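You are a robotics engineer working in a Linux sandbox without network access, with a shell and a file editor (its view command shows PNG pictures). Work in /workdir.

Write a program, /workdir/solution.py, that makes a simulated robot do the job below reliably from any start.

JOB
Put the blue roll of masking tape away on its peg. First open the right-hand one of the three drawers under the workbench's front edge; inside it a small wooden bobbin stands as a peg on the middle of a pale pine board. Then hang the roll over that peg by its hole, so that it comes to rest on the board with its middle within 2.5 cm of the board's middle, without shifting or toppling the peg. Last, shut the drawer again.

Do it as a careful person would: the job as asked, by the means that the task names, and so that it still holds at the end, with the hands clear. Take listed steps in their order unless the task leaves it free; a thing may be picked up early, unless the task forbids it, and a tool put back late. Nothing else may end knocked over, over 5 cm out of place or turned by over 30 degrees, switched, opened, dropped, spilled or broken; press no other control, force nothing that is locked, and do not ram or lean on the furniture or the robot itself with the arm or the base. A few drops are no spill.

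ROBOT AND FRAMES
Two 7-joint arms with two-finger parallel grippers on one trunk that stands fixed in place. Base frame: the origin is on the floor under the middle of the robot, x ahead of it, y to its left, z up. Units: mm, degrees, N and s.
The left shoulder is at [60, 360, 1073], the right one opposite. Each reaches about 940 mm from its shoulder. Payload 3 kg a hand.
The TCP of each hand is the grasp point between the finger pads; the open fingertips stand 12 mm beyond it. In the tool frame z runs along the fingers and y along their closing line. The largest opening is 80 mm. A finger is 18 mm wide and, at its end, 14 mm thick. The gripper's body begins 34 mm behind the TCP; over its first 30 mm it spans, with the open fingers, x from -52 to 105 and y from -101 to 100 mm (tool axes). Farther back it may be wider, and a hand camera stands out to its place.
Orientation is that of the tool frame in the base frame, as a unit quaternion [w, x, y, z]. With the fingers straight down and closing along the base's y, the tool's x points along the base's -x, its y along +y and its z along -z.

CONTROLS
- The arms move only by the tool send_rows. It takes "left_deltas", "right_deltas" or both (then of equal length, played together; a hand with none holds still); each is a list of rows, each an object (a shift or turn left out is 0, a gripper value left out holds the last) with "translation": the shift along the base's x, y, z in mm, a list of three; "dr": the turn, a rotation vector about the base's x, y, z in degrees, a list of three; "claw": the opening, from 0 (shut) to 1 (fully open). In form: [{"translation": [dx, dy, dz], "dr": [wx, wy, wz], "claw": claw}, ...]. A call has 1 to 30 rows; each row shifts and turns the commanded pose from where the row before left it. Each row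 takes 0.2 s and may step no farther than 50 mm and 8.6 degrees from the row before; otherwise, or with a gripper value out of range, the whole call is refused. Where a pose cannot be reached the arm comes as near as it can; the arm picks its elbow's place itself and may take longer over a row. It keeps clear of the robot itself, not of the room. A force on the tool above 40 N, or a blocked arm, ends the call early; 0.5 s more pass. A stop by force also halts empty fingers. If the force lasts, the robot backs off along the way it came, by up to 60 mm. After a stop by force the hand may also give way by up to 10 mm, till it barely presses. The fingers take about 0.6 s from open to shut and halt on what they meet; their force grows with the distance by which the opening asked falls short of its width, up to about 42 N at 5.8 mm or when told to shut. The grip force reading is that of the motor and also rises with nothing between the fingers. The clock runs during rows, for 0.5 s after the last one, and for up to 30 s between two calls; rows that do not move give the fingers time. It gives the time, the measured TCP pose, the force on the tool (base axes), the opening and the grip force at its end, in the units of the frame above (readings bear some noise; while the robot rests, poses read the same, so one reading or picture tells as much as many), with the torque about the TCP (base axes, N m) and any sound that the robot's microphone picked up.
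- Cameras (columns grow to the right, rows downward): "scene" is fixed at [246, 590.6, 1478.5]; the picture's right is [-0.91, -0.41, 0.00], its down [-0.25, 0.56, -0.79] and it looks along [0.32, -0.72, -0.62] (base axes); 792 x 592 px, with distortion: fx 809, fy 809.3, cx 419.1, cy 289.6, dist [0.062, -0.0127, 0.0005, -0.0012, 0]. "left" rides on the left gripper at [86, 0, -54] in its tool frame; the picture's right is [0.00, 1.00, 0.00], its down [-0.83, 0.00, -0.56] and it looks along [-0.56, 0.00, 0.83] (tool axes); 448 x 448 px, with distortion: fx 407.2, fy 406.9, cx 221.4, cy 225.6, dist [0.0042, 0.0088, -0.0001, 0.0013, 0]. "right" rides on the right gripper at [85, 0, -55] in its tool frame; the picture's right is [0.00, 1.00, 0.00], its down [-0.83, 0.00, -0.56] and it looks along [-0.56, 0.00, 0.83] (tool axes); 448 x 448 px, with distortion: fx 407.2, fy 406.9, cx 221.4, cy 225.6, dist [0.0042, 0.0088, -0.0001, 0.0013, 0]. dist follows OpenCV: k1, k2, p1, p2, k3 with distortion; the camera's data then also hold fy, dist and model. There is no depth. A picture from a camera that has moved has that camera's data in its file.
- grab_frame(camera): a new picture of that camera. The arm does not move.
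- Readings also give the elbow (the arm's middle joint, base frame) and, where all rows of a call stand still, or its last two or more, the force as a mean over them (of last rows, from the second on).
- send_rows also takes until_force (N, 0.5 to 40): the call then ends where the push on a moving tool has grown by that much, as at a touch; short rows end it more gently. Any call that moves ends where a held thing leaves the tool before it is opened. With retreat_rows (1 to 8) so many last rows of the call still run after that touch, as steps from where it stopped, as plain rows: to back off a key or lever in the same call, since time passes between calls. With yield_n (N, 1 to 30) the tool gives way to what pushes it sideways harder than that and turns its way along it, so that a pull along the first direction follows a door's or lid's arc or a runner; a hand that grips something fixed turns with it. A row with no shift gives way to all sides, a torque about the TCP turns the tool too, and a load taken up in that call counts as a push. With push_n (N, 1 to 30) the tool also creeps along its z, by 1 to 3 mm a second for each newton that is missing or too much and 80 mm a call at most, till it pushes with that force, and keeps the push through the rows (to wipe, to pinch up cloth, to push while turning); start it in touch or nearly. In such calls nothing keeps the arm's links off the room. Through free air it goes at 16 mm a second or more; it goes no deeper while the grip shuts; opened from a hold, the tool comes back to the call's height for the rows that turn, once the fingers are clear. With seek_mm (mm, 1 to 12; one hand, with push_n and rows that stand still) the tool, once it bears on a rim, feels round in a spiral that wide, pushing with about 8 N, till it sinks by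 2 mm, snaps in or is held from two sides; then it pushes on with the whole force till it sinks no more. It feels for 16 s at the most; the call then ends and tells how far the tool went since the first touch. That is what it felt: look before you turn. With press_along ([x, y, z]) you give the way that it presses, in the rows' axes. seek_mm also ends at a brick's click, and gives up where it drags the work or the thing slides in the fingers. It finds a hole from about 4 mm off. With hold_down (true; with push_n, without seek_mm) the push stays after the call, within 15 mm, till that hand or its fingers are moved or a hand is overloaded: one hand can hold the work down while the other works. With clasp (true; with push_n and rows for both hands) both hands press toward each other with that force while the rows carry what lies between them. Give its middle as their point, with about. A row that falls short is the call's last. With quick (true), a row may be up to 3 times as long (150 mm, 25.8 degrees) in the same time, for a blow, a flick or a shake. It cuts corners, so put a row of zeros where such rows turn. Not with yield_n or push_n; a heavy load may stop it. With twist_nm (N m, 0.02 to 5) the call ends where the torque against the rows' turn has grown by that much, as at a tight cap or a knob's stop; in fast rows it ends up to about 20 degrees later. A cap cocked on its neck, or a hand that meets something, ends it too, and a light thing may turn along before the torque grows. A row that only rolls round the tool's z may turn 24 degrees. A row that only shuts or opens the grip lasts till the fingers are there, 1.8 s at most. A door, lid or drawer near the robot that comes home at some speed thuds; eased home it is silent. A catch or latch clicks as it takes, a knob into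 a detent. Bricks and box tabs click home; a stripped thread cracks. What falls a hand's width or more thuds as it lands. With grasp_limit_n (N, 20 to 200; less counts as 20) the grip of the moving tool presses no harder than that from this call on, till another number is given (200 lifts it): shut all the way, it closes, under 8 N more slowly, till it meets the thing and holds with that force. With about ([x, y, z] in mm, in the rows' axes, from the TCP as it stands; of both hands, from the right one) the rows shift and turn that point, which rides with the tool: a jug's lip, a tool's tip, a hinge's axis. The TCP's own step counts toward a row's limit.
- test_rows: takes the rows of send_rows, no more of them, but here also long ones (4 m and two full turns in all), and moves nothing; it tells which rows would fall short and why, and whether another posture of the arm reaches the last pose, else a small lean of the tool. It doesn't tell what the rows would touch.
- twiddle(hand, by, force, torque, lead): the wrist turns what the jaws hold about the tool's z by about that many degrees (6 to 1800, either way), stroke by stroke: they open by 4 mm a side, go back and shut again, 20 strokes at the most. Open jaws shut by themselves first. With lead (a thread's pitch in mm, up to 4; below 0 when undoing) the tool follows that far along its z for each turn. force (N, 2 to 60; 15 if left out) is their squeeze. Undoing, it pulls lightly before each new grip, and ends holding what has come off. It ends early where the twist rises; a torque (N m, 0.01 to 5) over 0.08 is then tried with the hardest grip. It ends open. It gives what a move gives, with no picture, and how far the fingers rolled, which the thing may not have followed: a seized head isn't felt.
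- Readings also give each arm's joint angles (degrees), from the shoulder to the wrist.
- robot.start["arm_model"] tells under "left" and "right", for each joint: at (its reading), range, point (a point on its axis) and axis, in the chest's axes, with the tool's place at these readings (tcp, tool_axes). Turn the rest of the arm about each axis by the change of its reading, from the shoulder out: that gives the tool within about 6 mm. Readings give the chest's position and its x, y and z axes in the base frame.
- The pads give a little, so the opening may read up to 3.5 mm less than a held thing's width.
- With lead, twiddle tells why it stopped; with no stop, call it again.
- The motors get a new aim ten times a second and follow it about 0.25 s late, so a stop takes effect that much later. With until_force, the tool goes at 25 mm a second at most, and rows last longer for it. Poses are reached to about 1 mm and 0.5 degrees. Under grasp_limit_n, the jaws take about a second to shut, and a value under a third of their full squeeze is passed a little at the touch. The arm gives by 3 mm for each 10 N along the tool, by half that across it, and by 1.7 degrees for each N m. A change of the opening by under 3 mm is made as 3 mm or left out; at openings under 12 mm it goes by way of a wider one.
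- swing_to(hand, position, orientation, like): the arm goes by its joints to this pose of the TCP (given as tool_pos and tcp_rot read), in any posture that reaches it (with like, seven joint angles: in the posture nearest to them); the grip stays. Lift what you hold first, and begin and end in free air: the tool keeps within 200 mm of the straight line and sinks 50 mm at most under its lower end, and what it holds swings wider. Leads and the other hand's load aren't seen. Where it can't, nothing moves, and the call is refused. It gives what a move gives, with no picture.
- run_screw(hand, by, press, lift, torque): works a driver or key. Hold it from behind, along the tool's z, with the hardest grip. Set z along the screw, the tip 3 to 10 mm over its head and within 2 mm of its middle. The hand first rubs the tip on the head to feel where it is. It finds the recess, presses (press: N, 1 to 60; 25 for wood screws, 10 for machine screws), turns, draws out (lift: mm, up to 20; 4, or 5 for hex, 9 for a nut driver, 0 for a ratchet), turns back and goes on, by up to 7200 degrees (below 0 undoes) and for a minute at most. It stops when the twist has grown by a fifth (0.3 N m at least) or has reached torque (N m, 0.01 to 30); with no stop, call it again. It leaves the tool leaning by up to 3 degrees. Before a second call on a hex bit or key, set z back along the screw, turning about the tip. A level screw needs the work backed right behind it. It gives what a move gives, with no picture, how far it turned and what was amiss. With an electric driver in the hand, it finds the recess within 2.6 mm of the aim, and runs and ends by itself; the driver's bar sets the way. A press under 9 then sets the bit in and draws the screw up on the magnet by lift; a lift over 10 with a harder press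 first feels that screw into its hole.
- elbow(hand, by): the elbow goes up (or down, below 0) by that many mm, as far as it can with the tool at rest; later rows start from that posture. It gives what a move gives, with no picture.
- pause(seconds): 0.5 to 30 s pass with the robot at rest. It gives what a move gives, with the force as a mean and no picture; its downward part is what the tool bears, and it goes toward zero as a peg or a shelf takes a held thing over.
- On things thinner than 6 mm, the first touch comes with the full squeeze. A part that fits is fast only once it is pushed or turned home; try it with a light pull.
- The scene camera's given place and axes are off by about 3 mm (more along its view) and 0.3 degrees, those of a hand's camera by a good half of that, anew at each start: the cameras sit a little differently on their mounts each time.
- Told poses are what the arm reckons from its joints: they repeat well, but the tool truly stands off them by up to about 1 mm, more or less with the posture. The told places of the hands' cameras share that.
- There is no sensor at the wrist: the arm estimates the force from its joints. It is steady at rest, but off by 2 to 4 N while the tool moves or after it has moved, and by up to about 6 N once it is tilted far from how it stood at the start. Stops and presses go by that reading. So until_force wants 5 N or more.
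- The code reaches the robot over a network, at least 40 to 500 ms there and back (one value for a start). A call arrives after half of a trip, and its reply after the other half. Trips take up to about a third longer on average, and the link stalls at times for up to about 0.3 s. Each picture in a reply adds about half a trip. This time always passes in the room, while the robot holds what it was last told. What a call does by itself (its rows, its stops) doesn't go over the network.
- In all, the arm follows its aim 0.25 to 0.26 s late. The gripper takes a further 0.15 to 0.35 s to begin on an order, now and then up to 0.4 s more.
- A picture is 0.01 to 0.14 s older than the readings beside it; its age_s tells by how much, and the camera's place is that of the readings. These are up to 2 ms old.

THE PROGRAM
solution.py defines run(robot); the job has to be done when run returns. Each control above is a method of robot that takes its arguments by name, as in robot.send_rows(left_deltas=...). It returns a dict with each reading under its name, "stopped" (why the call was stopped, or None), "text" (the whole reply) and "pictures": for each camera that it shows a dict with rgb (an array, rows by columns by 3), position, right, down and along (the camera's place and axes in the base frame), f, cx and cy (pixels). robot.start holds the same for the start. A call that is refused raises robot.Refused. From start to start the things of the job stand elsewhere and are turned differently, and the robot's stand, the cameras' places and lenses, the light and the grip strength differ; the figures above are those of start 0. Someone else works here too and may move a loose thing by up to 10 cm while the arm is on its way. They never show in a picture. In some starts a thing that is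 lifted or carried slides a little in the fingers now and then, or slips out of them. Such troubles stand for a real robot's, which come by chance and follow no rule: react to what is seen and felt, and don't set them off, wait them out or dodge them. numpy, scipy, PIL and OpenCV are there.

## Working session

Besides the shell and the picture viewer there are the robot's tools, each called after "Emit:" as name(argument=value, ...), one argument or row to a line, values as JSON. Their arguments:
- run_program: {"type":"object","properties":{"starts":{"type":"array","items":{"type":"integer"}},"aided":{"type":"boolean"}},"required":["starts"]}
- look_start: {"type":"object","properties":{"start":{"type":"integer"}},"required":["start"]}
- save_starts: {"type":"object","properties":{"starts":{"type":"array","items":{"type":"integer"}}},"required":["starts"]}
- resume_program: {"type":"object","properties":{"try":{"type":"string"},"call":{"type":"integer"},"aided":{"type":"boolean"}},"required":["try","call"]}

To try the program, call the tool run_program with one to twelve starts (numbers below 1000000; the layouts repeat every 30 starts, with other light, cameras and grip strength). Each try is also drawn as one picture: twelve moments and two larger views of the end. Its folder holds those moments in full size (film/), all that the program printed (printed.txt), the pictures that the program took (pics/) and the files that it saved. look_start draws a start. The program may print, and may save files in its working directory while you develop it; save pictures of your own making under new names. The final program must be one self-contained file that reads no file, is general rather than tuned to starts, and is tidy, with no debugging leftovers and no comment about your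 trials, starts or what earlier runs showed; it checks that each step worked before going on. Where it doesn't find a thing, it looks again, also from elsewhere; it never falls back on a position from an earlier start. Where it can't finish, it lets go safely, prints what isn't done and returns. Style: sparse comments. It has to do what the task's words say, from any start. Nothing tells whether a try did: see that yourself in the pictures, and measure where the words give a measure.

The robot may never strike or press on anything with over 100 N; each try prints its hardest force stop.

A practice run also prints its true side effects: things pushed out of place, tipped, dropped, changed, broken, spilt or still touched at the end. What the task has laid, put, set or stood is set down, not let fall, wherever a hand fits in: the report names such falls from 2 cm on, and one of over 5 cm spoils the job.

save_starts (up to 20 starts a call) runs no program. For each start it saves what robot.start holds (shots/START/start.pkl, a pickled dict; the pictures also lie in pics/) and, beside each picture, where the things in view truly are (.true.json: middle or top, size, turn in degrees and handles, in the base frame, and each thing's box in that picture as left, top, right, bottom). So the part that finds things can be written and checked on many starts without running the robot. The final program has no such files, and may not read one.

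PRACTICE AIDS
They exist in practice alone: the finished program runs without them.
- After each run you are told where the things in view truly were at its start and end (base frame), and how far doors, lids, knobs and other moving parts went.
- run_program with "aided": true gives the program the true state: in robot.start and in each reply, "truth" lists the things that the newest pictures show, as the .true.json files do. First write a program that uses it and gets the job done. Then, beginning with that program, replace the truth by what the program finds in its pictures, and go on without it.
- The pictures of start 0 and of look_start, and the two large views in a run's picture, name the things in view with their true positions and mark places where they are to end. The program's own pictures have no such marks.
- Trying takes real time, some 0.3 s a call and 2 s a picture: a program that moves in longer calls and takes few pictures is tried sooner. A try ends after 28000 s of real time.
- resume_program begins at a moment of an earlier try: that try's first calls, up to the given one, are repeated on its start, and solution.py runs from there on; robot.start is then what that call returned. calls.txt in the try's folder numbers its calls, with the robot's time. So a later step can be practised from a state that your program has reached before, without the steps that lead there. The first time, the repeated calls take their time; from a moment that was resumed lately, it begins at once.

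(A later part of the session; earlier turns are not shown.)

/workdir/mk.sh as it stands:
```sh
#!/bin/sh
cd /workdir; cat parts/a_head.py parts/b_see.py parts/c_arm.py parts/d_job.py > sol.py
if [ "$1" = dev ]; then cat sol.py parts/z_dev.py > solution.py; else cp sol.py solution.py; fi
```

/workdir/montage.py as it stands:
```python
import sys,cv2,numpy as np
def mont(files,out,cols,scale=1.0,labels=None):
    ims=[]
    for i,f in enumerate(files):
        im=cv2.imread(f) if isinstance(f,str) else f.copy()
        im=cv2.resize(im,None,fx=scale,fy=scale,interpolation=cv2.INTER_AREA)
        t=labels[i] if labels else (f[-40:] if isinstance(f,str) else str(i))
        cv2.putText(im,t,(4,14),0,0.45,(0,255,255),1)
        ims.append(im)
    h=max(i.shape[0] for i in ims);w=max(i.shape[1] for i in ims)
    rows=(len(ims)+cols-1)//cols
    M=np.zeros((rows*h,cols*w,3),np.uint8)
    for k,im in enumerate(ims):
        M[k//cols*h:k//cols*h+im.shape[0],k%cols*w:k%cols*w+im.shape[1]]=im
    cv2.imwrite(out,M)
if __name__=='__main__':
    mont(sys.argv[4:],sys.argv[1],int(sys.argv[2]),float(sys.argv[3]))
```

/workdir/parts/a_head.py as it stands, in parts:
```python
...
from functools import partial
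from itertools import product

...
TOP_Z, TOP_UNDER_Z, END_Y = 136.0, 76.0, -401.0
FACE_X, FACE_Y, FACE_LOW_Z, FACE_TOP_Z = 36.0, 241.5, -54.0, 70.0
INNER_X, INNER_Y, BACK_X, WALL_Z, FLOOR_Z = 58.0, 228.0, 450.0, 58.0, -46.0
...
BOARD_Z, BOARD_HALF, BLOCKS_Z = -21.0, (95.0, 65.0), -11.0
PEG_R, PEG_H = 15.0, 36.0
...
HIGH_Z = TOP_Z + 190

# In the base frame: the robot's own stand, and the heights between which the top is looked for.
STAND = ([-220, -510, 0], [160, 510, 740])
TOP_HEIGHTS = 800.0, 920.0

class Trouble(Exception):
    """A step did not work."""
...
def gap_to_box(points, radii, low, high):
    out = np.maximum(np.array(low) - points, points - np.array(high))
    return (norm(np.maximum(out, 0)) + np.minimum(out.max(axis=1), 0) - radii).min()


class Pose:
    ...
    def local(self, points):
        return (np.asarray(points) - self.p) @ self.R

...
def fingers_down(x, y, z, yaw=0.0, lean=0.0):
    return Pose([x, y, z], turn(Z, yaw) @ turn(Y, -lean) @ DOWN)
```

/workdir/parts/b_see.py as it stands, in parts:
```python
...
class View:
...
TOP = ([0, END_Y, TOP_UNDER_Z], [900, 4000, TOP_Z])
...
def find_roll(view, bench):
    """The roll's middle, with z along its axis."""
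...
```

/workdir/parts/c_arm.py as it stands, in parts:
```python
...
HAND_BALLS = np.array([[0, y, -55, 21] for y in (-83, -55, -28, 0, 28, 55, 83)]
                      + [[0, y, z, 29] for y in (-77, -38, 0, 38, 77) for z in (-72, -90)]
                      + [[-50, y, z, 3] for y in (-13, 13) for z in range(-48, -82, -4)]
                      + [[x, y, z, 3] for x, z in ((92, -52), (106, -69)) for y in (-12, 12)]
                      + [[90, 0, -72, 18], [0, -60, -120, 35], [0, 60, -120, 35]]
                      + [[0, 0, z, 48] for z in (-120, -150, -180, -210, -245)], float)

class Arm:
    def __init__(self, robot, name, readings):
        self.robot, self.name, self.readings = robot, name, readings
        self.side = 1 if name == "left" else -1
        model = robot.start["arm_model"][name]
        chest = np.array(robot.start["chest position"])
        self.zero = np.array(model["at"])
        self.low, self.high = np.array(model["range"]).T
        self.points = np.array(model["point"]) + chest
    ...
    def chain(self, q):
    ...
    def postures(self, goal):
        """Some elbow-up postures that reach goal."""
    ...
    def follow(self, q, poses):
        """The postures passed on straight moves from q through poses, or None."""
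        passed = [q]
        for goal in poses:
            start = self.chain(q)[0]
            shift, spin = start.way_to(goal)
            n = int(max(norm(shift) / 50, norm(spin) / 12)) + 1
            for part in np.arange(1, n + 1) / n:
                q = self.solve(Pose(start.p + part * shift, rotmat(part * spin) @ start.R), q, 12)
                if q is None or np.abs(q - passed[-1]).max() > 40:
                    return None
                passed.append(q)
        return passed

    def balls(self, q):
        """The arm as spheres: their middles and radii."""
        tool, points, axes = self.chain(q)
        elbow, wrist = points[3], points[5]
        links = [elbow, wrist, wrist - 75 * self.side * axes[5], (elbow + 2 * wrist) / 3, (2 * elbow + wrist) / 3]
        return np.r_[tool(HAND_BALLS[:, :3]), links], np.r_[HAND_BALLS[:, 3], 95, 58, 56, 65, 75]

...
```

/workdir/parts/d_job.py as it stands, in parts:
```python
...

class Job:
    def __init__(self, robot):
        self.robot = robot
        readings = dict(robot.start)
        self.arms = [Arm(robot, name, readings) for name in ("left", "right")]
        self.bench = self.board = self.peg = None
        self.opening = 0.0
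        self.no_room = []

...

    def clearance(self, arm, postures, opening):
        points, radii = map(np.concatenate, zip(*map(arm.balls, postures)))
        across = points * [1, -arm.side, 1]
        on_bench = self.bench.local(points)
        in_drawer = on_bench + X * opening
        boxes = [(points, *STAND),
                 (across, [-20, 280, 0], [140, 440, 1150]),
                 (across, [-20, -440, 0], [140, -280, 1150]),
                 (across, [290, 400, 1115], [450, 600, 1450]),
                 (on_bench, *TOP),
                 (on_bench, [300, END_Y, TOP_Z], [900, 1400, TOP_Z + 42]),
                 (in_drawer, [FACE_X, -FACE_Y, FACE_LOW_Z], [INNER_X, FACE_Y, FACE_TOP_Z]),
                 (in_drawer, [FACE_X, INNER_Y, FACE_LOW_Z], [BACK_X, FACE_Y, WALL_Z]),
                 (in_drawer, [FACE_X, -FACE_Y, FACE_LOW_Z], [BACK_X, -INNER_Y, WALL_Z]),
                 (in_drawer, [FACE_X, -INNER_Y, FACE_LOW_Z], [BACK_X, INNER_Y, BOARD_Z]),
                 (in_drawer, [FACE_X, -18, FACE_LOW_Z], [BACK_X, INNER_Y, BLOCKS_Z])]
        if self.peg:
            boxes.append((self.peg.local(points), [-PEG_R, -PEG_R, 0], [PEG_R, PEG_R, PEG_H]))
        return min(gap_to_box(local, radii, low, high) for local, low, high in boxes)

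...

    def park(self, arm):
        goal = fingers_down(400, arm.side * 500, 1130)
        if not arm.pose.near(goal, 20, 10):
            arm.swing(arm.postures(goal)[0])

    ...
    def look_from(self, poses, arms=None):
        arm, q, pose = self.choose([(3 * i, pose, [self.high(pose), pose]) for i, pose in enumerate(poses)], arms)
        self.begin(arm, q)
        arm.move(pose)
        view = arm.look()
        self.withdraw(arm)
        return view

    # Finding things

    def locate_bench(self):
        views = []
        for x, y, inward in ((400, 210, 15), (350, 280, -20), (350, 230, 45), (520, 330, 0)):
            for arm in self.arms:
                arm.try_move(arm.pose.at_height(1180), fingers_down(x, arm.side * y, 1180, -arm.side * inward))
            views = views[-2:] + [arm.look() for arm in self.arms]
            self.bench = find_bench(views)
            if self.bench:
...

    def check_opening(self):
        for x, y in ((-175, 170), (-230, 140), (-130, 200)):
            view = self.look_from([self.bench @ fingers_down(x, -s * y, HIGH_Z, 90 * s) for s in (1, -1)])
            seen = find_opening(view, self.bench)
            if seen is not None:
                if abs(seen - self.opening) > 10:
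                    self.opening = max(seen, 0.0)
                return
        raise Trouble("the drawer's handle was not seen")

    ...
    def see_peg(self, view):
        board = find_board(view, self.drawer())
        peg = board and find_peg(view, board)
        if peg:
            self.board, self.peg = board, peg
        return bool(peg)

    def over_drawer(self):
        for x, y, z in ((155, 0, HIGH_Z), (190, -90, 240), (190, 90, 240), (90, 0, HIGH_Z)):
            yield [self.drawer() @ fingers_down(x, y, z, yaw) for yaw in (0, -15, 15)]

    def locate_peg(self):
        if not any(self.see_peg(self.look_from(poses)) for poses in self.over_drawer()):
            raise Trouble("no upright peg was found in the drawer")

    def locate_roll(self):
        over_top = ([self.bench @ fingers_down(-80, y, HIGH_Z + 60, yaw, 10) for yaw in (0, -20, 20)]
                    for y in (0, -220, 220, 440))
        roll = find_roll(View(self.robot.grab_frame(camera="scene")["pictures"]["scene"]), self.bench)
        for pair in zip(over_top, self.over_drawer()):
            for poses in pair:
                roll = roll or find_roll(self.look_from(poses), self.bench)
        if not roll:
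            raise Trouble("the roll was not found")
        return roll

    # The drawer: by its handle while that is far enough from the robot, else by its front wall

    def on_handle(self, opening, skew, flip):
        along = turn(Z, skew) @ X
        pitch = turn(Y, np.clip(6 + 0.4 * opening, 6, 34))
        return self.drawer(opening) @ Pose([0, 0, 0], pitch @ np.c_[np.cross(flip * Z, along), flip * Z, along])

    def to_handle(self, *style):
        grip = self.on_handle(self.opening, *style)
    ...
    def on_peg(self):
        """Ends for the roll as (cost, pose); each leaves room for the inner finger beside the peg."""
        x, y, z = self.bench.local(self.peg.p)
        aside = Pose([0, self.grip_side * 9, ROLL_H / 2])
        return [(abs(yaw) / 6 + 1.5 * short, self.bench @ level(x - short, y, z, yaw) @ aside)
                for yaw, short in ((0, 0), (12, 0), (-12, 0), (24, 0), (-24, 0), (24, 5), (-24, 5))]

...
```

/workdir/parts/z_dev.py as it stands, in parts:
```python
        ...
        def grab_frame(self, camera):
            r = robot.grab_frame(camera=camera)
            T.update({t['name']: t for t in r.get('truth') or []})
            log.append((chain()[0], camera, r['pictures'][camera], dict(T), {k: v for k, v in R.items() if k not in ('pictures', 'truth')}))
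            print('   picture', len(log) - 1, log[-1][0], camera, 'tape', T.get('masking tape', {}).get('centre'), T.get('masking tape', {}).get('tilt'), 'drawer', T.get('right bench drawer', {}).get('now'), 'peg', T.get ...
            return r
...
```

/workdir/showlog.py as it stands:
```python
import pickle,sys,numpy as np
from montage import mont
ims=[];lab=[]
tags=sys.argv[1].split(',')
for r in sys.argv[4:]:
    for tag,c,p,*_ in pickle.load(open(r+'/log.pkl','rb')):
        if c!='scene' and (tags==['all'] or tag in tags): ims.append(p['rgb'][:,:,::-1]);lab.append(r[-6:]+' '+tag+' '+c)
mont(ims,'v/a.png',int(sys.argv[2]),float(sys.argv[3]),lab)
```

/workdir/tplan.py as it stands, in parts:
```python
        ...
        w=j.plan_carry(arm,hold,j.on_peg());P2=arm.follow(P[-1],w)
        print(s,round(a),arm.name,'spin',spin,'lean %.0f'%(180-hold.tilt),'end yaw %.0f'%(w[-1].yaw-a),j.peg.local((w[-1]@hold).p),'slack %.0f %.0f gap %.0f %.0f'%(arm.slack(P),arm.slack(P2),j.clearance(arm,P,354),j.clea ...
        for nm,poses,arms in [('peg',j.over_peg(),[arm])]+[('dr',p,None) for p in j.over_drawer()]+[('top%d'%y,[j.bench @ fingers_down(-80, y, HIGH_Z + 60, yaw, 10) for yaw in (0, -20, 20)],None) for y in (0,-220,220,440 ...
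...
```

```bash
cd /workdir && kill -- -$(cat /tmp/bash_jobs.1000/e4c577271d8f/pid); cat /tmp/a.txt /tmp/b.txt; OMP_NUM_THREADS=1 timeout 200 python -u tplan.py 250 0 1
```

```text
0 3 left spin 0 lean 12 end yaw 0 [-0.   9.  12.5] slack 59 33 gap 51 19 t 0.8 
1 1 right spin 0 lean 12 end yaw 0 [-0.   9.  12.5] slack 56 33 gap 51 19 t 0.7 
2 1 left spin 0 lean 12 end yaw 0 [ 0.   9.  12.5] slack 47 29 gap 51 19 t 0.4 
3 -4 left spin 0 lean 12 end yaw 0 [ 0.   9.  12.5] slack 62 45 gap 51 19 t 0.6 
4 0 right spin 0 lean 12 end yaw -0 [ 0.   9.  12.5] slack 32 28 gap 51 19 t 0.6 
5 -6 right spin 0 lean 12 end yaw 0 [-0.   9.  12.5] slack 55 36 gap 55 19 t 0.6 
6 6 left spin 0 lean 0 end yaw 0 [-0.   9.  12.5] slack 63 21 gap 56 20 t 4.5 
7 -46 left spin 15 lean 12 end yaw -0 [ 0.   9.  12.5] slack 27 25 gap 51 19 t 1.0 
8 5 right spin 45 lean 12 end yaw 0 [ 0.   9.  12.5] slack 25 25 gap 50 19 t 1.5 
9 -3 right spin 0 lean 12 end yaw 0 [ 0.   9.  12.5] slack 63 35 gap 55 19 t 0.3 
10 -2 left spin 0 lean 12 end yaw 0 [-0.   9.  12.5] slack 61 26 gap 51 19 t 0.3 
11 0 left spin 0 lean 12 end yaw -0 [ 0.   9.  12.5] slack 59 35 gap 51 19 t 0.4 
12 -6 left spin 0 lean 12 end yaw 0 [ 0.   9.  12.5] slack 51 33 gap 51 19 t 0.4 
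13 3 left spin 0 lean 0 end yaw 0 [-0.   9.  12.5] slack 45 27 gap 56 20 t 0.7 
14 -6 right spin 0 lean 12 end yaw 0 [ 0.   9.  12.5] slack 57 41 gap 51 19 t 0.3 
15 -1 left spin 0 lean 12 end yaw 0 [ 0.   9.  12.5] slack 55 28 gap 55 19 t 0.2 
16 7 left spin 0 lean 28 end yaw 0 [ 0.   9.  12.5] slack 12 12 gap 22 13 t 5.0 
17 2 left spin 0 lean 22 end yaw 0 [ 0.   9.  12.5] slack 27 27 gap 33 15 t 3.3 
18 5 left spin 0 lean 12 end yaw 0 [ 0.   9.  12.5] slack 65 25 gap 51 19 t 0.5 
19 -2 right spin 0 lean 12 end yaw 0 [-0.   9.  12.5] slack 41 38 gap 51 19 t 0.4 
20 2 left spin 0 lean 12 end yaw 0 [-0.   9.  12.5] slack 54 35 gap 55 19 t 0.3 
21 -5 left spin 0 lean 12 end yaw 0 [ 0.   9.  12.5] slack 64 30 gap 55 19 t 0.6 
22 0 left spin 0 lean 12 end yaw -0 [ 0.   9.  12.5] slack 62 25 gap 51 19 t 0.6 
23 46 left spin 0 lean 12 end yaw 0 [-0.   9.  12.5] slack 65 36 gap 51 19 t 0.6 no top-220 
24 41 left spin 0 lean 0 end yaw 0 [-0.   9.  12.5] slack 45 27 gap 56 20 t 1.0 
25 -5 left spin 0 lean 12 end yaw 0 [ 0.   9.  12.5] slack 56 26 gap 55 19 t 0.2 
26 -42 left spin 15 lean 12 end yaw 0 [-0.   9.  12.5] slack 25 25 gap 51 19 t 1.0 no top440 
27 -2 left spin 0 lean 0 end yaw 0 [ 0.   9.  12.5] slack 27 30 gap 56 20 t 1.1 
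28 0 left spin 0 lean 12 end yaw -0 [ 0.   9.  12.5] slack 54 31 gap 51 19 t 0.4 
29 -39 left spin 45 lean 12 end yaw 0 [-0.   9.  12.5] slack 21 24 gap 53 19 t 6.1 no top220 no top440 
0 3 left spin 0 lean 12 end yaw 0 [-0.   9.  12.5] slack 59 40 gap 51 19 t 0.7 
1 1 right spin 0 lean 12 end yaw 0 [-0.   9.  12.5] slack 56 37 gap 51 19 t 0.7 
```

```bash
cd /workdir && python - <<'EOF'
s=open('parts/d_job.py').read()
a=s.index('    def clearance(');b=s.index('    def park(')
s=s[:a]+'''    def clearance(self, balls, opening):
        points, radii = balls[:, :3], balls[:, 3]
        on_bench = self.bench.local(points)
        in_drawer = on_bench + X * opening
        boxes = [(points, *STAND),
                 (np.abs(points), [0, 280, 0], [140, 440, 1150]),
                 (on_bench, *TOP),
                 (on_bench, [300, END_Y, TOP_Z], [900, 1400, TOP_Z + 42]),
                 (in_drawer, [FACE_X, -FACE_Y, FACE_LOW_Z], [INNER_X, FACE_Y, FACE_TOP_Z]),
                 (in_drawer, [FACE_X, INNER_Y, FACE_LOW_Z], [BACK_X, FACE_Y, WALL_Z]),
                 (in_drawer, [FACE_X, -FACE_Y, FACE_LOW_Z], [BACK_X, -INNER_Y, WALL_Z]),
                 (in_drawer, [FACE_X, -INNER_Y, FACE_LOW_Z], [BACK_X, INNER_Y, BOARD_Z]),
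                 (in_drawer, [FACE_X, -18, FACE_LOW_Z], [BACK_X, INNER_Y, BLOCKS_Z])]
        if self.peg:
            boxes.append((self.peg.local(points), [-PEG_R, -PEG_R, 0], [PEG_R, PEG_R, PEG_H]))
        return min(gap_to_box(local, radii, low, high) for local, low, high in boxes)

    def choose(self, ways, arms=None, opening=None, from_here=False):
        """Of ways given as (cost, key, tool poses), the one an arm follows best: arm, first posture, key."""
        opening = self.opening if opening is None else opening
        least_slack, least_gap = (1, 3) if from_here else (4, 7)
        ranked = []
        for cost, key, poses in ways:
            gap = self.clearance(np.vstack([hand_balls(pose) for pose in poses]), opening)
            if gap > least_gap:
                ranked.append((comfort(np.inf, gap) - cost, cost, key, poses))
        best, good_enough = None, 0.0
        for (hope, cost, key, poses), arm in product(sorted(ranked, key=lambda way: -way[0]), arms or self.arms):
            good_enough += 0.25 if best else 0
            if best and best[0] + good_enough > hope + 0.5:
                break
            for q in [arm.joints] if from_here else arm.postures(poses[0]):
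                passed = arm.follow(q, poses)
                if passed is None:
                    continue
                balls = np.vstack([arm.balls(posture) for posture in passed])
                to_other = gap_to_box(balls[:, :3] * [1, -arm.side, 1], balls[:, 3], *PARKED_HAND)
                slack, gap = arm.slack(passed), min(self.clearance(balls, opening), to_other)
                score = comfort(slack, gap) - cost - (abs(q[2]) + abs(q[6])) / 60
                if slack > least_slack and gap > least_gap and (not best or score > best[0]):
                    best = score, arm, q, key
        if not best:
            raise Trouble("no arm reaches there")
        return best[1:]

'''+s[b:]
s=s.replace('''class Job:''','''def comfort(slack, gap):
    return min(slack, 25) + 1.5 * min(gap, 20)


class Job:''')
s=s.replace('''    # Finding things
''','''    def look_around(self, places):
        for poses in places:
            try:
                yield self.look_from(poses)
            except Trouble:
                continue

    # Finding things
''')
a=s.index('    def check_opening(');b=s.index('            seen = find_opening')
s=s[:a]+'''    def check_opening(self):
        for view in self.look_around([self.bench @ fingers_down(x, -side * y, HIGH_Z, 90 * side) for side in (1, -1)]
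                                     for x, y in ((-175, 170), (-230, 140), (-130, 200))):
'''+s[b:]
s=s.replace("any(self.see_peg(self.look_from(poses)) for poses in self.over_drawer())","any(map(self.see_peg, self.look_around(self.over_drawer())))")
a=s.index('        roll = find_roll(View(self.robot');b=s.index('    # The drawer:')
s=s[:a]+'''        places = (poses for pair in zip(over_top, self.over_drawer()) for poses in pair)
        scene = View(self.robot.grab_frame(camera="scene")["pictures"]["scene"])
        for view in chain([scene], self.look_around(places)):
            roll = find_roll(view, self.bench)
            if roll:
                return roll
        raise Trouble("the roll was not found")

'''+s[b:]
open('parts/d_job.py','w').write(s)
s=open('parts/c_arm.py').read()
s=s.replace('class Arm:','''def hand_balls(tool):
    return np.c_[tool(HAND_BALLS[:, :3]), HAND_BALLS[:, 3]]


class Arm:''').replace('''        """The arm as spheres: their middles and radii."""
''','').replace("return np.r_[tool(HAND_BALLS[:, :3]), links], np.r_[HAND_BALLS[:, 3], 95, 58, 56, 65, 75]","return np.r_[hand_balls(tool), np.c_[links, [95, 58, 56, 65, 75]]]").replace("        return passed\n","        return passed[1:]\n").replace("chain(","forward(")
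open('parts/c_arm.py','w').write(s)
s=open('parts/a_head.py').read()
s=s.replace("import product","import chain, product").replace("TOP_HEIGHTS =","PARKED_HAND = ([290, 400, 1115], [450, 600, 1450])\nTOP_HEIGHTS =").replace("the robot's own stand, and","the robot's stand, the left hand when parked, and")
open('parts/a_head.py','w').write(s)
s=open('parts/z_dev.py').read().replace('chain()','stack()')
open('parts/z_dev.py','w').write(s)
s=open('tplan.py').read()
s=s.replace("j.clearance(arm,P,354),j.clearance(arm,P2,354)","j.clearance(np.vstack([arm.balls(x) for x in P]),354),j.clearance(np.vstack([arm.balls(x) for x in P2]),354)")
open('tplan.py','w').write(s)
EOF
./mk.sh dev; export OMP_NUM_THREADS=1; (timeout 500 python -u tplan.py 343 $(seq 0 15) > /tmp/a.txt & timeout 500 python -u tplan.py 343 $(seq 16 29) > /tmp/b.txt; wait); cat /tmp/a.txt /tmp/b.txt
```

```text
0 3 left spin -15 lean 33 end yaw 24 [-3.7  8.2 12.5] slack 38 27 gap 13 6 t 0.6 
1 1 left spin -15 lean 33 end yaw 24 [-3.7  8.2 12.5] slack 45 26 gap 13 6 t 0.6 
2 1 left spin 0 lean 33 end yaw 24 [-3.7  8.2 12.5] slack 45 28 gap 13 6 t 0.5 
3 -4 left spin 0 lean 33 end yaw 24 [-3.7  8.2 12.5] slack 34 27 gap 13 6 t 0.4 
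4 0 left spin 0 lean 33 end yaw 24 [-3.7  8.2 12.5] slack 46 26 gap 13 6 t 0.5 
5 -6 left spin -15 lean 33 end yaw 24 [-3.7  8.2 12.5] slack 49 35 gap 35 6 t 0.6 
6 6 left spin 0 lean 33 end yaw 24 [-8.7  8.2 12.5] slack 25 24 gap 13 11 t 0.5 
7 -46 right spin 60 lean 33 end yaw 24 [-8.7  8.2 12.5] slack 19 22 gap 13 11 t 0.9 
8 5 left spin -15 lean 33 end yaw 24 [-3.7  8.2 12.5] slack 41 27 gap 13 6 t 0.6 
9 -3 left spin 0 lean 33 end yaw 24 [-3.7  8.2 12.5] slack 38 27 gap 45 6 t 0.5 
10 -2 left spin 0 lean 33 end yaw 24 [-3.7  8.2 12.5] slack 36 30 gap 13 6 t 0.5 
11 0 left spin 0 lean 33 end yaw 24 [-3.7  8.2 12.5] slack 40 35 gap 15 6 t 0.5 
12 -6 left spin 0 lean 33 end yaw 24 [-3.7  8.2 12.5] slack 43 35 gap 13 6 t 0.5 
13 3 left spin 0 lean 33 end yaw 24 [-3.7  8.2 12.5] slack 36 26 gap 13 6 t 0.4 
14 -6 left spin 0 lean 33 end yaw 24 [-3.7  8.2 12.5] slack 18 19 gap 12 6 t 0.8 
15 -1 left spin 0 lean 33 end yaw 24 [-3.7  8.2 12.5] slack 27 28 gap 47 6 t 0.4 
16 7 left spin 0 lean 33 end yaw 24 [-3.7  8.2 12.5] slack 22 23 gap 12 6 t 0.5 
17 2 left spin 15 lean 33 end yaw 24 [-3.7  8.2 12.5] slack 40 28 gap 13 6 t 0.3 
18 5 left spin -15 lean 33 end yaw 24 [-3.7  8.2 12.5] slack 34 31 gap 13 6 t 0.6 
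19 -2 left spin -15 lean 33 end yaw 24 [-3.7  8.2 12.5] slack 35 28 gap 13 6 t 0.6 
20 2 left spin 0 lean 33 end yaw 24 [-3.7  8.2 12.5] slack 25 27 gap 28 6 t 0.5 
21 -5 left spin 0 lean 33 end yaw 24 [-3.7  8.2 12.5] slack 34 31 gap 29 6 t 0.5 
22 0 left spin -15 lean 33 end yaw 24 [-3.7  8.2 12.5] slack 36 25 gap 13 6 t 0.6 
23 46 left spin -45 lean 33 end yaw 24 [-3.7  8.2 12.5] slack 31 24 gap 13 6 t 0.4 no top-220 
24 41 right spin 15 lean 33 end yaw 24 [-3.7  8.2 12.5] slack 40 28 gap 13 6 t 0.3 
25 -5 left spin 0 lean 33 end yaw 24 [-3.7  8.2 12.5] slack 26 28 gap 41 6 t 0.5 
26 -42 right spin 45 lean 33 end yaw 24 [-8.7  8.2 12.5] slack 29 32 gap 13 11 t 0.5 no top440 
27 -2 left spin 0 lean 33 end yaw 24 [-3.7  8.2 12.5] slack 42 26 gap 13 6 t 0.5 
28 0 left spin 0 lean 33 end yaw 24 [-3.7  8.2 12.5] slack 42 32 gap 13 6 t 0.5 
29 -39 left spin 15 lean 33 end yaw 24 [-3.7  8.2 12.5] slack 43 26 gap 31 6 t 0.4 no top220 no top440 
```

```bash
cd /workdir && python - <<'EOF'
s=open('parts/d_job.py').read()
s=s.replace("1.5 * min(gap, 20)","15 * np.log(np.clip(gap, 1, 20))").replace("abs(yaw) / 6 + 1.5 * short","abs(yaw) / 6 + short").replace("((0, 0), (12, 0), (-12, 0), (24, 0), (-24, 0), (24, 5), (-24, 5))","((0, 0), (10, 0), (-10, 0), (21, 0), (-21, 0), (21, 5), (-21, 5))")
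open('parts/d_job.py','w').write(s)
EOF
./mk.sh dev
```

```text
(no output)
```

Emit:
run_program(
  starts=[4,26,23],
  aided=true,
)

```text
start 4: the program ran to its end; ended at 114 s after 64 calls; force stops 0; side effects: none; picture: runs/007_start4/film.png
truly, at the start (base frame, mm): right bench drawer middle [843.0, -59.0, 704.0], slid to 0.0 (shut 0.0, open 359.0); masking tape middle [765.0, -4.0, 864.0], turned -57.0 degrees
truly, at the end (base frame, mm): right bench drawer middle [489.0, -58.0, 704.0], slid to 353.7 (shut 0.0, open 359.0); masking tape middle [765.0, -4.0, 864.0], turned -57.0 degrees; pine shelf blank middle [593.0, -169.0, 680.0], turned 0.0 degrees; beech bobbin middle [593.0, -169.0, 711.0], turned -90.0 degrees; cork block middle [516.0, -20.0, 685.0], turned -92.0 degrees; cork block middle [585.0, -18.0, 685.0], turned -93.0 degrees
truly, parts that move: right bench drawer slides from 0 (shut) to 359 (open) mm: 0 at the start, 0 to 353.8 on the way, 353.7 at the end; second screw thread slides from 0 (shut) to 12 (open) mm: 0 at the start, 0 to 0 on the way, 0 at the end; second brass screw turns from 0 (shut) to 2160 (open) degrees: 0 at the start, 0 to 0 on the way, 0 at the end
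Looking at the drawer again: the left arm did not get through (stopped in row 3 (left hand): the force on the tool changed by as much as was asked; the commanded pose now lies on the row's line, as far along as the tool got).
Looking at the drawer again: the left arm did not get through (stopped in row 2 (left hand): the force on the tool changed by as much as was asked; the commanded pose now lies on the row's line, as far along as the tool got).
Stopped: the left arm did not get through (stopped in row 2 (left hand): the force on the tool changed by as much as was asked; the commanded pose now lies on the row's line, as far along as the tool got). Not done: open the drawer, hang the roll on the peg, shut the drawer.

start 26: the program ran to its end; ended at 112 s after 58 calls; force stops 1, the hardest at 94 N; side effects: none; picture: runs/007_start26/film.png
truly, at the start (base frame, mm): right bench drawer middle [821.0, -144.0, 707.0], slid to 0.0 (shut 0.0, open 359.0); masking tape middle [686.0, -200.0, 867.0], turned -123.0 degrees
truly, at the end (base frame, mm): right bench drawer middle [556.0, 98.0, 707.0], slid to 358.7 (shut 0.0, open 359.0); masking tape middle [686.0, -200.0, 867.0], turned -123.0 degrees; pine shelf blank middle [575.0, -68.0, 683.0], turned -43.0 degrees; beech bobbin middle [575.0, -68.0, 713.0], turned -133.0 degrees; cork block middle [632.0, 82.0, 688.0], turned -127.0 degrees; cork block middle [679.0, 43.0, 688.0], turned -129.0 degrees
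truly, parts that move: right bench drawer slides from 0 (shut) to 359 (open) mm: 0 at the start, 0 to 358.8 on the way, 358.7 at the end; second screw thread slides from 0 (shut) to 12 (open) mm: 0 at the start, 0 to 0 on the way, 0 at the end
Looking at the drawer again: the right arm did not get through (fell short).
Looking at the drawer again: the right arm did not get through (stopped in row 6 (right hand): the force on the tool changed by as much as was asked; the commanded pose now lies on the row's line, as far along as the tool got).
Stopped: the right arm did not get through (stopped in row 6 (right hand): the force on the tool changed by as much as was asked; the commanded pose now lies on the row's line, as far along as the tool got). Not done: open the drawer, hang the roll on the peg, shut the drawer.

start 23: the program ran to its end; ended at 205 s after 110 calls; force stops 0; side effects: none; picture: runs/007_start23/film.png
truly, at the start (base frame, mm): right bench drawer middle [844.0, 340.0, 714.0], slid to 0.0 (shut 0.0, open 359.0); masking tape middle [759.0, 311.0, 875.0], turned -133.0 degrees; walnut peg middle [697.0, 639.0, 913.0], slid to 0.0 (shut 0.0, open 22.0); oak frame rail middle [657.0, 677.0, 882.0], turned -44.0 degrees; second brass screw middle [862.0, 540.0, 917.0], turned to 0.0 degrees (shut 0.0, open 2160.0); second screw thread middle [862.0, 540.0, 910.0], slid to 0.0 (shut 0.0, open 12.0); brass hinge leaf middle [841.0, 565.0, 906.0], turned -44.0 degrees; hinge board middle [839.0, 562.0, 882.0], turned -44.0 degrees; oak stile middle [732.0, 674.0, 882.0], turned -44.0 degrees
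truly, at the end (base frame, mm): right bench drawer middle [844.0, 340.0, 714.0], slid to -0.0 (shut 0.0, open 359.0); masking tape middle [1002.0, 359.0, 716.0], turned -66.0 degrees; pine shelf blank middle [1010.0, 351.0, 691.0], turned 46.0 degrees; beech bobbin middle [1010.0, 351.0, 721.0], turned -44.0 degrees; oak frame rail middle [657.0, 677.0, 882.0], turned -44.0 degrees
truly, parts that move: right bench drawer slides from 0 (shut) to 359 (open) mm: 0 at the start, 0 to 352.4 on the way, -0 at the end; walnut peg slides from 0 (shut) to 22 (open) mm: 0 at the start, 0 to 0 on the way, 0 at the end; second brass screw turns from 0 (shut) to 2160 (open) degrees: 0 at the start, 0 to 0 on the way, 0 at the end; second screw thread slides from 0 (shut) to 12 (open) mm: 0 at the start, 0 to 0 on the way, 0 at the end; second wire nail slides from 0 (shut) to 22 (open) mm: 0 at the start, 0 to 0 on the way, 0 at the end; wire nail slides from 0 (shut) to 22 (open) mm: 0 at the start, 0 to 0 on the way, 0 at the end; brass screw turns from 0 (shut) to 2160 (open) degrees: 0 at the start, 0 to 0 on the way, 0 at the end; screw thread slides from 0 (shut) to 12 (open) mm: 0 at the start, 0 to 0 on the way, 0 at the end
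The roll hangs on its peg and the drawer is shut.
```

```bash
cd /workdir && cut -c1-210 runs/007_start4/moves.txt | head -70; echo; cut -c1-260 runs/007_start26/moves.txt | head -60; python showlog.py all 6 0.7 runs/007_start{4,26}
```

```text
2.4 left locate_bench<open_drawer [ 400.1  209.7 1179.1] F [-0.7  0.  -0.1] w 79.9 q [ 14. -34.   8. 136.   5.  79.   5.] 
4.6 right locate_bench<open_drawer [ 398.6 -210.4 1180. ] F [-1.8  0.4  0.6] w 79.9 q [ 11. -35.  10. 136.   5.  79.   4.] 
   picture 0 locate_bench left tape [765.0, -4.0, 864.0] 0 drawer 0.0 peg None
   picture 1 locate_bench right tape [765.0, -4.0, 864.0] 0 drawer 0.0 peg None
   find_bench [628.9 -56.9 714. ] yaw -0.2 tilt 0.0 (1.8 s)
8.8 left park<begin [ 399.9  500.2 1129.8] F [ 0.5 -1.2 -1.2] w 79.9 q [-23. -34.   0. 143.   0.  72. -23.] 
11.0 right begin<locate_bench [ 468.8  -55.9 1039.3] F [-1.6  1.2  0.2] w 79.9 q [ 39. -11.  -0. 143. -32.  32.  64.] 
12.4 right locate_bench<open_drawer [468.5 -56.7 904.9] F [-1.9  2.   0.7] w 79.9 q [ 34.   6.   0. 143. -59.  17.  90.] 
   picture 2 locate_bench right tape [765.0, -4.0, 864.0] 0 drawer 0.0 peg None
14.3 right withdraw<locate_bench [ 468.4  -56.7 1039.7] F [-2.5  1.  -1.8] w 79.9 q [ 36. -12.   2. 143. -30.  32.  62.] 
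17.4 right park<begin [ 399.7 -500.1 1130.1] F [-3.   3.5  1.4] w 79.9 q [-22. -35.  -0. 143.   0.  71. -22.] 
20.2 left begin<slide_by_handle [ 557.8  -56.8 1041.2] F [-1.3 -0.4 -0.2] w 79.9 q [ 45.  10.  -1. 120. -86.  36.  23.] 
21.6 left jaws<slide_by_handle [ 557.9  -56.5 1041.1] F [-0.9 -0.6 -0.2] w 40.0 q [ 45.  10.  -1. 120. -86.  35.  23.] 
25.6 left slide_by_handle<slide_to [602.8 -57.4 715.9] F [-2.9 -0.2  1.1] w 40.0 q [  53.   58.   -7.  100. -123.   55.   74.] 
27.4 left slide_by_handle<slide_to [627.8 -56.4 714.7] F [-2.8  0.4  1.3] w 40.0 q [  55.   63.   -9.   95. -124.   64.   76.] 
30.0 left jaws<slide_by_handle [627.8 -55.8 713.2] F [-4.3  0.6 -1.1] w 9.6 q [  55.   63.   -9.   95. -124.   64.   76.] 
31.8 left drag<slide_by_handle [576.2 -55.8 715.2] F [ 7.1 -4.8 -3.6] w 9.6 q [  49.   52.   -4.  103. -119.   44.   68.] 
33.8 left drag<slide_by_handle [511.1 -55.6 715.7] F [ 6.5 -0.1 -6.4] w 9.6 q [  51.   47.   -2.  112. -116.   44.   68.] 
35.6 left drag<slide_by_handle [452.6 -55.4 715.8] F [ 7.6  0.  -2.7] w 9.6 q [  54.   44.    1.  119. -113.   48.   71.] 
36.4 left ease<slide_by_handle [452.6 -55.4 715.8] F [3.4 2.4 1.4] w 9.6 q [  54.   44.    1.  119. -113.   48.   71.] 
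38.8 left jaws<slide_by_handle [451.6 -55.4 715. ] F [-1.9 -1.1  0. ] w 39.6 q [  54.   44.    1.  119. -113.   47.   70.] 
39.8 left slide_by_handle<slide_to [422.2 -57.7 727.1] F [-1.5 -0.5  0.7] w 39.6 q [  56.   41.    2.  123. -111.   50.   72.] 
42.2 left slide_by_handle<slide_to [ 428.3  -55.3 1039.3] F [-0.7 -1.   0.3] w 39.6 q [ 52.  -3.   5. 136. -82.  44.  29.] 
45.0 left begin<slide_by_wall [ 499.5  -56.2 1038.8] F [-1.  -1.   0.1] w 39.6 q [ 39.  12.   4. 108.  -1.  60. -46.] 
46.4 left jaws<slide_by_wall [ 499.4  -56.2 1038.9] F [-0.9 -0.7  0.1] w 59.6 q [ 39.  12.   4. 108.  -1.  60. -46.] 
48.4 left slide_by_wall<slide_to [500.5 -56.8 807.2] F [-1.   1.6  0.2] w 59.6 q [ 41.  33.   2. 114.  -2.  33. -46.] 
50.8 left slide_by_wall<slide_to [499.3 -56.7 765.1] F [ 0.   0.7 -1. ] w 59.6 q [ 42.  38.   2. 113.  -3.  29. -45.] 
52.9 left jaws<slide_by_wall [499.8 -56.7 765.2] F [ 2.4  0.1 -1.3] w 21.8 q [ 42.  38.   2. 113.  -3.  29. -45.] 
54.7 left drag<slide_by_wall [445.6 -56.1 765.3] F [ 8.3 -2.2 -1.5] w 21.8 q [ 46.  34.   1. 122.  -2.  24. -42.] 
56.5 left drag<slide_by_wall [387.7 -56.3 765.2] F [ 9.5 -2.2 -0.8] w 21.8 q [ 50.  30.   2. 129.  -2.  20. -37.] 
58.2 left drag<slide_by_wall [330.7 -55.7 765.2] F [ 9.  -1.2 -0.2] w 21.8 q [ 54.  27.   2. 136.  -3.  17. -31.] 
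60.5 left drag<slide_by_wall [320.1 -55.9 765.3] F [ 8.8  0.4 -0.2] w 21.8 q [ 56.  27.   2. 137.  -3.  16. -30.] 
61.3 left ease<slide_by_wall [320.1 -55.9 765.3] F [ 7.3 -2.3 -0.2] w 21.8 q [ 55.  27.   2. 137.  -3.  16. -30.] 
62.9 left jaws<slide_by_wall [320.1 -55.8 765.3] F [-0.8 -1.1 -0.2] w 59.9 q [ 55.  27.   2. 137.  -3.  16. -30.] 
65.1 left slide_by_wall<slide_to [ 317.5  -55.7 1039.4] F [ 1.  -0.1 -0.4] w 59.9 q [ 52.  -8.   6. 133.   1.  55. -33.] 
68.3 left park<begin [ 400.   500.3 1129.9] F [-1.3 -0.2 -0.6] w 59.9 q [-22. -34.   0. 143.   0.  71. -22.] 
70.2 right begin<look_around [ 452.3 -226.1 1039.3] F [-2.7  0.5 -0.9] w 79.9 q [ 19. -21.   0. 146.   0.  55. -71.] 
71.0 right look_around<check_opening [ 452.  -226.3 1039.7] F [-2.9  0.7 -0.7] w 79.9 q [ 19. -21.   0. 146.   0.  55. -71.] 
   picture 3 look_around right tape [765.0, -4.0, 864.0] 0 drawer 353.8 peg [593.0, -169.0, 711.0]
   find_opening 80.20898071156259 (0.0 s)
73.3 right park<begin [ 399.2 -500.7 1130.1] F [-1.4  1.5  0.5] w 79.9 q [-23. -34.   0. 143.   0.  72. -22.] 
76.3 left begin<slide_by_handle [ 522.1  -56.5 1039.2] F [-0.5 -0.3 -0.2] w 59.9 q [ 49.   6.  -2. 125. -86.  37.  25.] 
77.5 left jaws<slide_by_handle [ 522.2  -56.5 1039.2] F [-0.5 -0.3 -0.2] w 40.0 q [ 49.   6.  -2. 125. -86.  37.  25.] 
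80.7 left slide_by_handle<slide_to [526.1 -57.8 736.8] F [ 0.   0.5 17. ] w 38.5 q [  50.   45.   -2.  112. -114.   42.   65.] 
81.8 left slide_by_handle<slide_to [526.  -57.8 737.2] F [-3.1  2.7  6.2] w 39.6 q [  50.   45.   -2.  112. -114.   42.   65.] stopped in row 3 (left hand): the force on the tool changed by as much as was asked
82.6 left ease<slide_by_handle [525.7 -57.7 737.3] F [0.8 0.7 2.6] w 39.6 q [  50.   45.   -2.  112. -114.   42.   65.] 
83.4 left jaws<slide_by_handle [525.2 -57.7 737.6] F [-0.3  0.8  1.1] w 40.0 q [  50.   45.   -2.  112. -114.   42.   65.] 
84.3 left slide_by_handle<slide_to [524.9 -57.7 736.7] F [ 1.6  1.1 15.2] w 38.5 q [  50.   45.   -2.  112. -114.   42.   65.] 
86.9 left slide_by_handle<slide_to [ 521.2  -55.4 1032.7] F [-2.6 -0.6 -1.3] w 40.0 q [ 47.   7.  -0. 126. -86.  37.  26.] 
89.8 left park<begin [ 399.6  499.9 1130.3] F [-0.4  0.6 -0.8] w 40.0 q [-22. -35.   0. 143.   0.  72. -22.] 
91.8 right begin<look_around [ 452.  -225.5 1039.1] F [-2.7 -0.1 -0.6] w 79.9 q [ 19. -21.   0. 146.   0.  55. -71.] 
92.6 right look_around<check_opening [ 452.  -227.  1039.1] F [-2.5  0.  -0.9] w 79.9 q [ 18. -21.   0. 146.   0.  55. -71.] 
   picture 4 look_around right tape [765.0, -4.0, 864.0] 0 drawer 353.8 peg [593.0, -169.0, 711.0]
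   find_opening 80.55215480457703 (0.0 s)
95.0 right park<begin [ 399.9 -500.2 1130.2] F [-0.2  2.4 -0.3] w 79.9 q [-22. -34.  -0. 143.   0.  72. -22.] 
98.0 left begin<slide_by_handle [ 523.   -56.5 1039. ] F [-1.  -0.4  0.1] w 40.0 q [ 49.   6.  -2. 125. -86.  37.  26.] 
98.8 left jaws<slide_by_handle [ 522.8  -56.4 1039.1] F [-1.  -0.4  0.2] w 40.0 q [ 49.   6.  -2. 125. -86.  37.  26.] 
102.0 left slide_by_handle<slide_to [524.1 -57.8 736.7] F [-0.3 -1.3 17.1] w 38.1 q [  51.   45.   -2.  112. -115.   42.   66.] 
103.1 left slide_by_handle<slide_to [524.  -57.7 737.2] F [-3.   0.3  5.1] w 39.6 q [  50.   45.   -2.  112. -114.   42.   65.] stopped in row 2 (left hand): the force on the tool changed by as much as was aske
103.9 left ease<slide_by_handle [523.9 -57.7 737.3] F [-1.9 -0.3  3.1] w 39.6 q [  50.   45.   -2.  112. -114.   42.   65.] 
104.7 left jaws<slide_by_handle [523.9 -57.7 737.3] F [-2.1 -0.2  3.1] w 39.6 q [  50.   45.   -2.  112. -114.   42.   65.] 
105.5 left slide_by_handle<slide_to [523.5 -57.9 736.6] F [-2.9  1.2 18. ] w 38.5 q [  50.   45.   -2.  112. -115.   42.   66.] 
107.9 left slide_by_handle<slide_to [ 521.5  -55.3 1032.3] F [-1.7 -2.2 -1.4] w 40.0 q [ 47.   7.  -0. 126. -86.  37.  26.] 
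110.8 left park<begin [ 399.5  499.6 1129.2] F [-0.5  0.3 -0.3] w 40.0 q [-22. -35.   0. 143.   0.  71. -22.] 
112.7 right begin<look_around [ 452.  -225.5 1039.2] F [0.2 1.  0.3] w 79.9 q [ 19. -21.   0. 146.  -0.  55. -71.] 
113.5 right look_around<check_opening [ 452.9 -227.4 1039.3] F [-0.2  1.2 -0.5] w 79.9 q [ 19. -21.  -0. 146.  -0.  55. -71.] 
   picture 5 look_around right tape [765.0, -4.0, 864.0] 0 drawer 353.7 peg [593.0, -169.0, 711.0]
   find_opening 81.54667894112514 (0.0 s)

2.7 left locate_bench<open_drawer [ 400.2  210.6 1179.5] F [-2.1 -0.2 -0.6] w 80.0 q [ 16. -35.   6. 136.   4.  79.   5.] 
4.3 right locate_bench<open_drawer [ 399.9 -210.4 1180.1] F [ 2.2 -0.4 -0.2] w 80.0 q [ 12. -35.   9. 136.   5.  79.   4.] 
   picture 0 locate_bench left tape [686.0, -200.0, 867.0] 0 drawer 0.0 peg None
   picture 1 locate_bench right tape [686.0, -200.0, 867.0] 0 drawer 0.0 peg None
   find_bench [662.3  -0.5 715.4] yaw -42.6 tilt 0.0 (1.8 s)
9.8 right park<begin [ 400.9 -499.6 1129.7] F [ 0.2 -0.7 -1.4] w 80.0 q [-22. -34.   0. 143.   0.  71. -23.] 
12.2 left begin<locate_bench [ 544.1  107.7 1041.5] F [-1.8 -0.5  0.6] w 80.0 q [ 26.  -7.   2. 140.  18.  23. -30.] 
13.8 left locate_bench<open_drawer [545.  107.6 905.3] F [-0.9 -0.6  0.7] w 80.0 q [ 24.  11.   9. 140.  46.   4. -56.] 
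   picture 2 locate_bench left tape [686.0, -200.0, 867.0] 0 drawer 0.0 peg None
16.3 left withdraw<locate_bench [ 544.5  108.2 1040.9] F [-2.   0.1  1.3] w 80.0 q [ 26.  -7.   1. 140.  17.  22. -30.] 
19.1 left park<begin [ 399.9  500.5 1130.3] F [-1.  -1.1 -0.4] w 80.0 q [-22. -34.  -0. 143.   0.  72. -23.] 
22.7 right begin<slide_by_handle [ 610.6   46.2 1042. ] F [ 2.6 -0.6 -1.7] w 80.0 q [ 30.  30.  25.  92. -69.  83.  30.] 
24.8 right jaws<slide_by_handle [ 610.7   46.6 1040.2] F [ 2.6 -1.3 -0.9] w 40.0 q [ 30.  30.  25.  92. -69.  83.  30.] 
29.0 right slide_by_handle<slide_to [643.3  16.  715.9] F [ 1.6 -1.1 -2. ] w 40.0 q [ 42.  71.   8.  74. -87.  82.  54.] 
31.1 right slide_by_handle<slide_to [662.3   0.3 715.5] F [ 3.  -2.3 -1.6] w 40.0 q [ 45.  76.   4.  68. -90.  87.  54.] 
32.9 right jaws<slide_by_handle [662.5   0.2 716.5] F [ 1.7 -2.9 -0.3] w 9.8 q [ 45.  76.   4.  68. -90.  87.  54.] 
35.1 right drag<slide_by_handle [624.5  35.  717.9] F [11.3 -7.6  3.4] w 9.7 q [ 37.  66.  15.  78. -83.  76.  51.] 
37.3 right drag<slide_by_handle [576.1  79.3 718.2] F [  9.4 -10.7   4.7] w 9.7 q [ 39.  65.  18.  79. -79.  76.  51.] 
39.3 right drag<slide_by_handle [532.3 119.5 718.2] F [  9.7 -10.7   3.6] w 9.7 q [ 44.  67.  20.  76. -77.  80.  52.] 
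40.3 right ease<slide_by_handle [532.3 119.5 718.3] F [ 5.2 -8.3  5.3] w 9.7 q [ 44.  66.  20.  76. -77.  80.  52.] 
42.6 right jaws<slide_by_handle [532.3 119.4 718.2] F [ 4.2 -2.7 -1.3] w 39.7 q [ 44.  66.  20.  76. -77.  80.  52.] 
43.8 right slide_by_handle<slide_to [513.3 138.3 731.8] F [ 3.3 -2.  -2. ] w 39.7 q [ 45.  65.  21.  76. -76.  81.  53.] 
46.4 right slide_by_handle<slide_to [ 513.7  135.8 1042. ] F [ 2.5 -1.8 -1.8] w 39.7 q [ 41.  34.  27.  85. -66.  94.  34.] 
49.1 right begin<slide_by_wall [ 566.7   87.3 1042.3] F [ 0.1 -0.3  0.1] w 39.7 q [41. 24.  1. 90. -0. 67. -6.] 
50.5 right jaws<slide_by_wall [ 566.6   87.4 1042.4] F [ 0.1 -1.5 -0.2] w 59.7 q [41. 24.  1. 90. -0. 66. -6.] 
52.7 right slide_by_wall<slide_to [567.5  87.5 809.4] F [ 1.1 -1.7  0.9] w 59.7 q [40. 42.  1. 96. -2. 41. -5.] 
55.1 right slide_by_wall<slide_to [566.2  87.1 769. ] F [1.3 0.1 0.6] w 59.7 q [40. 47.  2. 95. -2. 38. -5.] 
57.3 right jaws<slide_by_wall [566.   87.3 769.1] F [1.3 0.  0.9] w 22.0 q [40. 47.  2. 95. -2. 38. -5.] 
59.3 right drag<slide_by_wall [529.7 121.  769.1] F [ 9.2 -7.  -0.8] w 22.0 q [44. 46.  2. 96. -2. 38. -0.] 
61.5 right drag<slide_by_wall [483.2 163.4 769.2] F [ 7.5 -7.8  0.3] w 22.0 q [50. 46.  1. 96. -1. 37.  4.] 
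63.6 right drag<slide_by_wall [441.5 201.7 769.1] F [ 7.3 -7.4  0.6] w 22.0 q [55. 47.  1. 94. -2. 38.  9.] 
65.8 right drag<slide_by_wall [435.4 207.4 769. ] F [ 7.  -8.8  0.6] w 22.0 q [55. 48.  1. 94. -2. 38. 10.] 
66.8 right ease<slide_by_wall [435.3 207.5 769. ] F [ 5.7 -6.2  0.4] w 22.0 q [55. 48.  1. 94. -2. 38. 10.] 
68.6 right jaws<slide_by_wall [435.3 207.5 769. ] F [ 1.7 -0.7  0.4] w 60.0 q [55. 48.  1. 94. -2. 38. 10.] 
71.0 right slide_by_wall<slide_to [ 431.3  210.2 1043.7] F [ 1.3 -0.8 -1.2] w 60.0 q [54. 25.  4. 89. -2. 66. 10.] 
73.4 right begin<look_around [ 418.7   -7.4 1042. ] F [ 2.4  1.  -0.7] w 60.0 q [ 45.  -6.   0. 130.  -0.  56.  -3.] 
74.4 right look_around<check_opening [ 418.7   -7.1 1043.1] F [1.1 1.1 0.1] w 60.0 q [ 45.  -6.  -0. 129.   0.  56.  -3.] 
   picture 3 look_around right tape [686.0, -200.0, 867.0] 0 drawer 352.5 peg [581.0, -74.0, 713.0]
   find_opening 58.457543855764655 (0.0 s)
77.4 right begin<slide_by_handle [ 567.5   86.8 1042.3] F [ 0.7 -1.9 -2.1] w 60.0 q [ 56.  29.  -2.  90. -56.  79.  28.] 
78.8 right jaws<slide_by_handle [ 567.3   86.5 1042.5] F [ 1.  -2.5 -1.6] w 40.0 q [ 56.  29.  -2.  90. -56.  79.  28.] 
82.6 right slide_by_handle<slide_to [568.1  87.  729.4] F [ 2.  -2.6 -1.3] w 40.0 q [ 56.  61.  -4.  81. -60.  65.  47.] stopped in row 15 (right hand): the force on the tool passed its limit at 94 N (the readings are from after the stop); the commanded pose i
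83.6 right ease<slide_by_handle [569.   85.6 729.7] F [ 1.1 -2.3 -0.8] w 40.0 q [ 56.  61.  -4.  81. -60.  65.  48.]  stops so far: 1, the hardest at 94 N
84.6 right jaws<slide_by_handle [569.   85.6 729.7] F [ 1.3 -2.5 -0.5] w 40.0 q [ 56.  61.  -4.  81. -60.  65.  48.]  stops so far: 1, the hardest at 94 N
86.8 right slide_by_handle<slide_to [574.8  83.5 726.4] F [  8.7 -12.1  22.9] w 40.0 q [ 55.  61.  -4.  81. -60.  63.  47.]  stops so far: 1, the hardest at 94 N
89.6 right slide_by_handle<slide_to [ 560.5   89.1 1031.8] F [ 2.5 -0.4 -2.4] w 40.0 q [ 58.  30.  -3.  91. -57.  80.  29.]  stops so far: 1, the hardest at 94 N
92.0 right begin<look_around [ 418.7   -7.3 1043.1] F [2.  0.2 0.4] w 40.0 q [ 42.  -6.   2. 130.   0.  56.  -3.]  stops so far: 1, the hardest at 94 N
93.0 right look_around<check_opening [ 418.8   -7.2 1041.9] F [ 1.5 -0.1 -0.6] w 40.0 q [ 42.  -6.   2. 130.   0.  56.  -3.]  stops so far: 1, the hardest at 94 N
   picture 4 look_around right tape [686.0, -200.0, 867.0] 0 drawer 358.8 peg [575.0, -68.0, 713.0]
   find_opening 111.51913153435277 (0.0 s)
96.0 right begin<slide_by_handle [ 561.8   91.8 1042.7] F [ 2.3 -1.8 -1.4] w 40.0 q [ 56.  29.  -1.  90. -56.  80.  29.]  stops so far: 1, the hardest at 94 N
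97.0 right jaws<slide_by_handle [ 561.8   91.6 1042.6] F [ 1.6 -2.3 -1.1] w 40.0 q [ 56.  29.  -1.  90. -56.  80.  29.]  stops so far: 1, the hardest at 94 N
100.4 right slide_by_handle<slide_to [562.   92.  733.3] F [ 2.6 -0.7 -0.8] w 40.0 q [ 56.  61.  -3.  81. -61.  66.  48.]  stops so far: 1, the hardest at 94 N
102.5 right slide_by_handle<slide_to [570.6  85.6 726.6] F [ 4.  -0.8 -0.3] w 40.0 q [ 54.  61.  -2.  82. -61.  63.  47.] stopped in row 6 (right hand): the force on the tool changed by as much as was asked; the commanded pose now lies on the row's line, as fa
103.5 right ease<slide_by_handle [571.3  85.4 726.5] F [ 2.6 -0.6 -1. ] w 40.0 q [ 54.  61.  -3.  82. -61.  63.  47.]  stops so far: 1, the hardest at 94 N
104.5 right jaws<slide_by_handle [571.3  85.4 726.6] F [ 2.7 -0.6 -0.8] w 40.0 q [ 54.  61.  -3.  82. -61.  63.  47.]  stops so far: 1, the hardest at 94 N
105.5 right slide_by_handle<slide_to [562.4  91.9 733.5] F [ 2.6 -0.7 -2.5] w 40.0 q [ 56.  61.  -3.  81. -61.  66.  48.]  stops so far: 1, the hardest at 94 N
108.1 right slide_by_handle<slide_to [ 561.3   92.1 1041.4] F [ 2.1 -2.6 -1.8] w 40.0 q [ 56.  29.  -1.  90. -56.  80.  29.]  stops so far: 1, the hardest at 94 N
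110.5 right begin<look_around [ 418.7   -7.5 1042.7] F [ 1.6 -0.2 -1.3] w 40.0 q [ 46.  -6.  -1. 130.  -0.  56.  -3.]  stops so far: 1, the hardest at 94 N
111.5 right look_around<check_opening [ 417.8   -7.3 1042.6] F [ 1.1  0.3 -1. ] w 40.0 q [ 46.  -6.  -1. 130.  -0.  56.  -3.]  stops so far: 1, the hardest at 94 N
```

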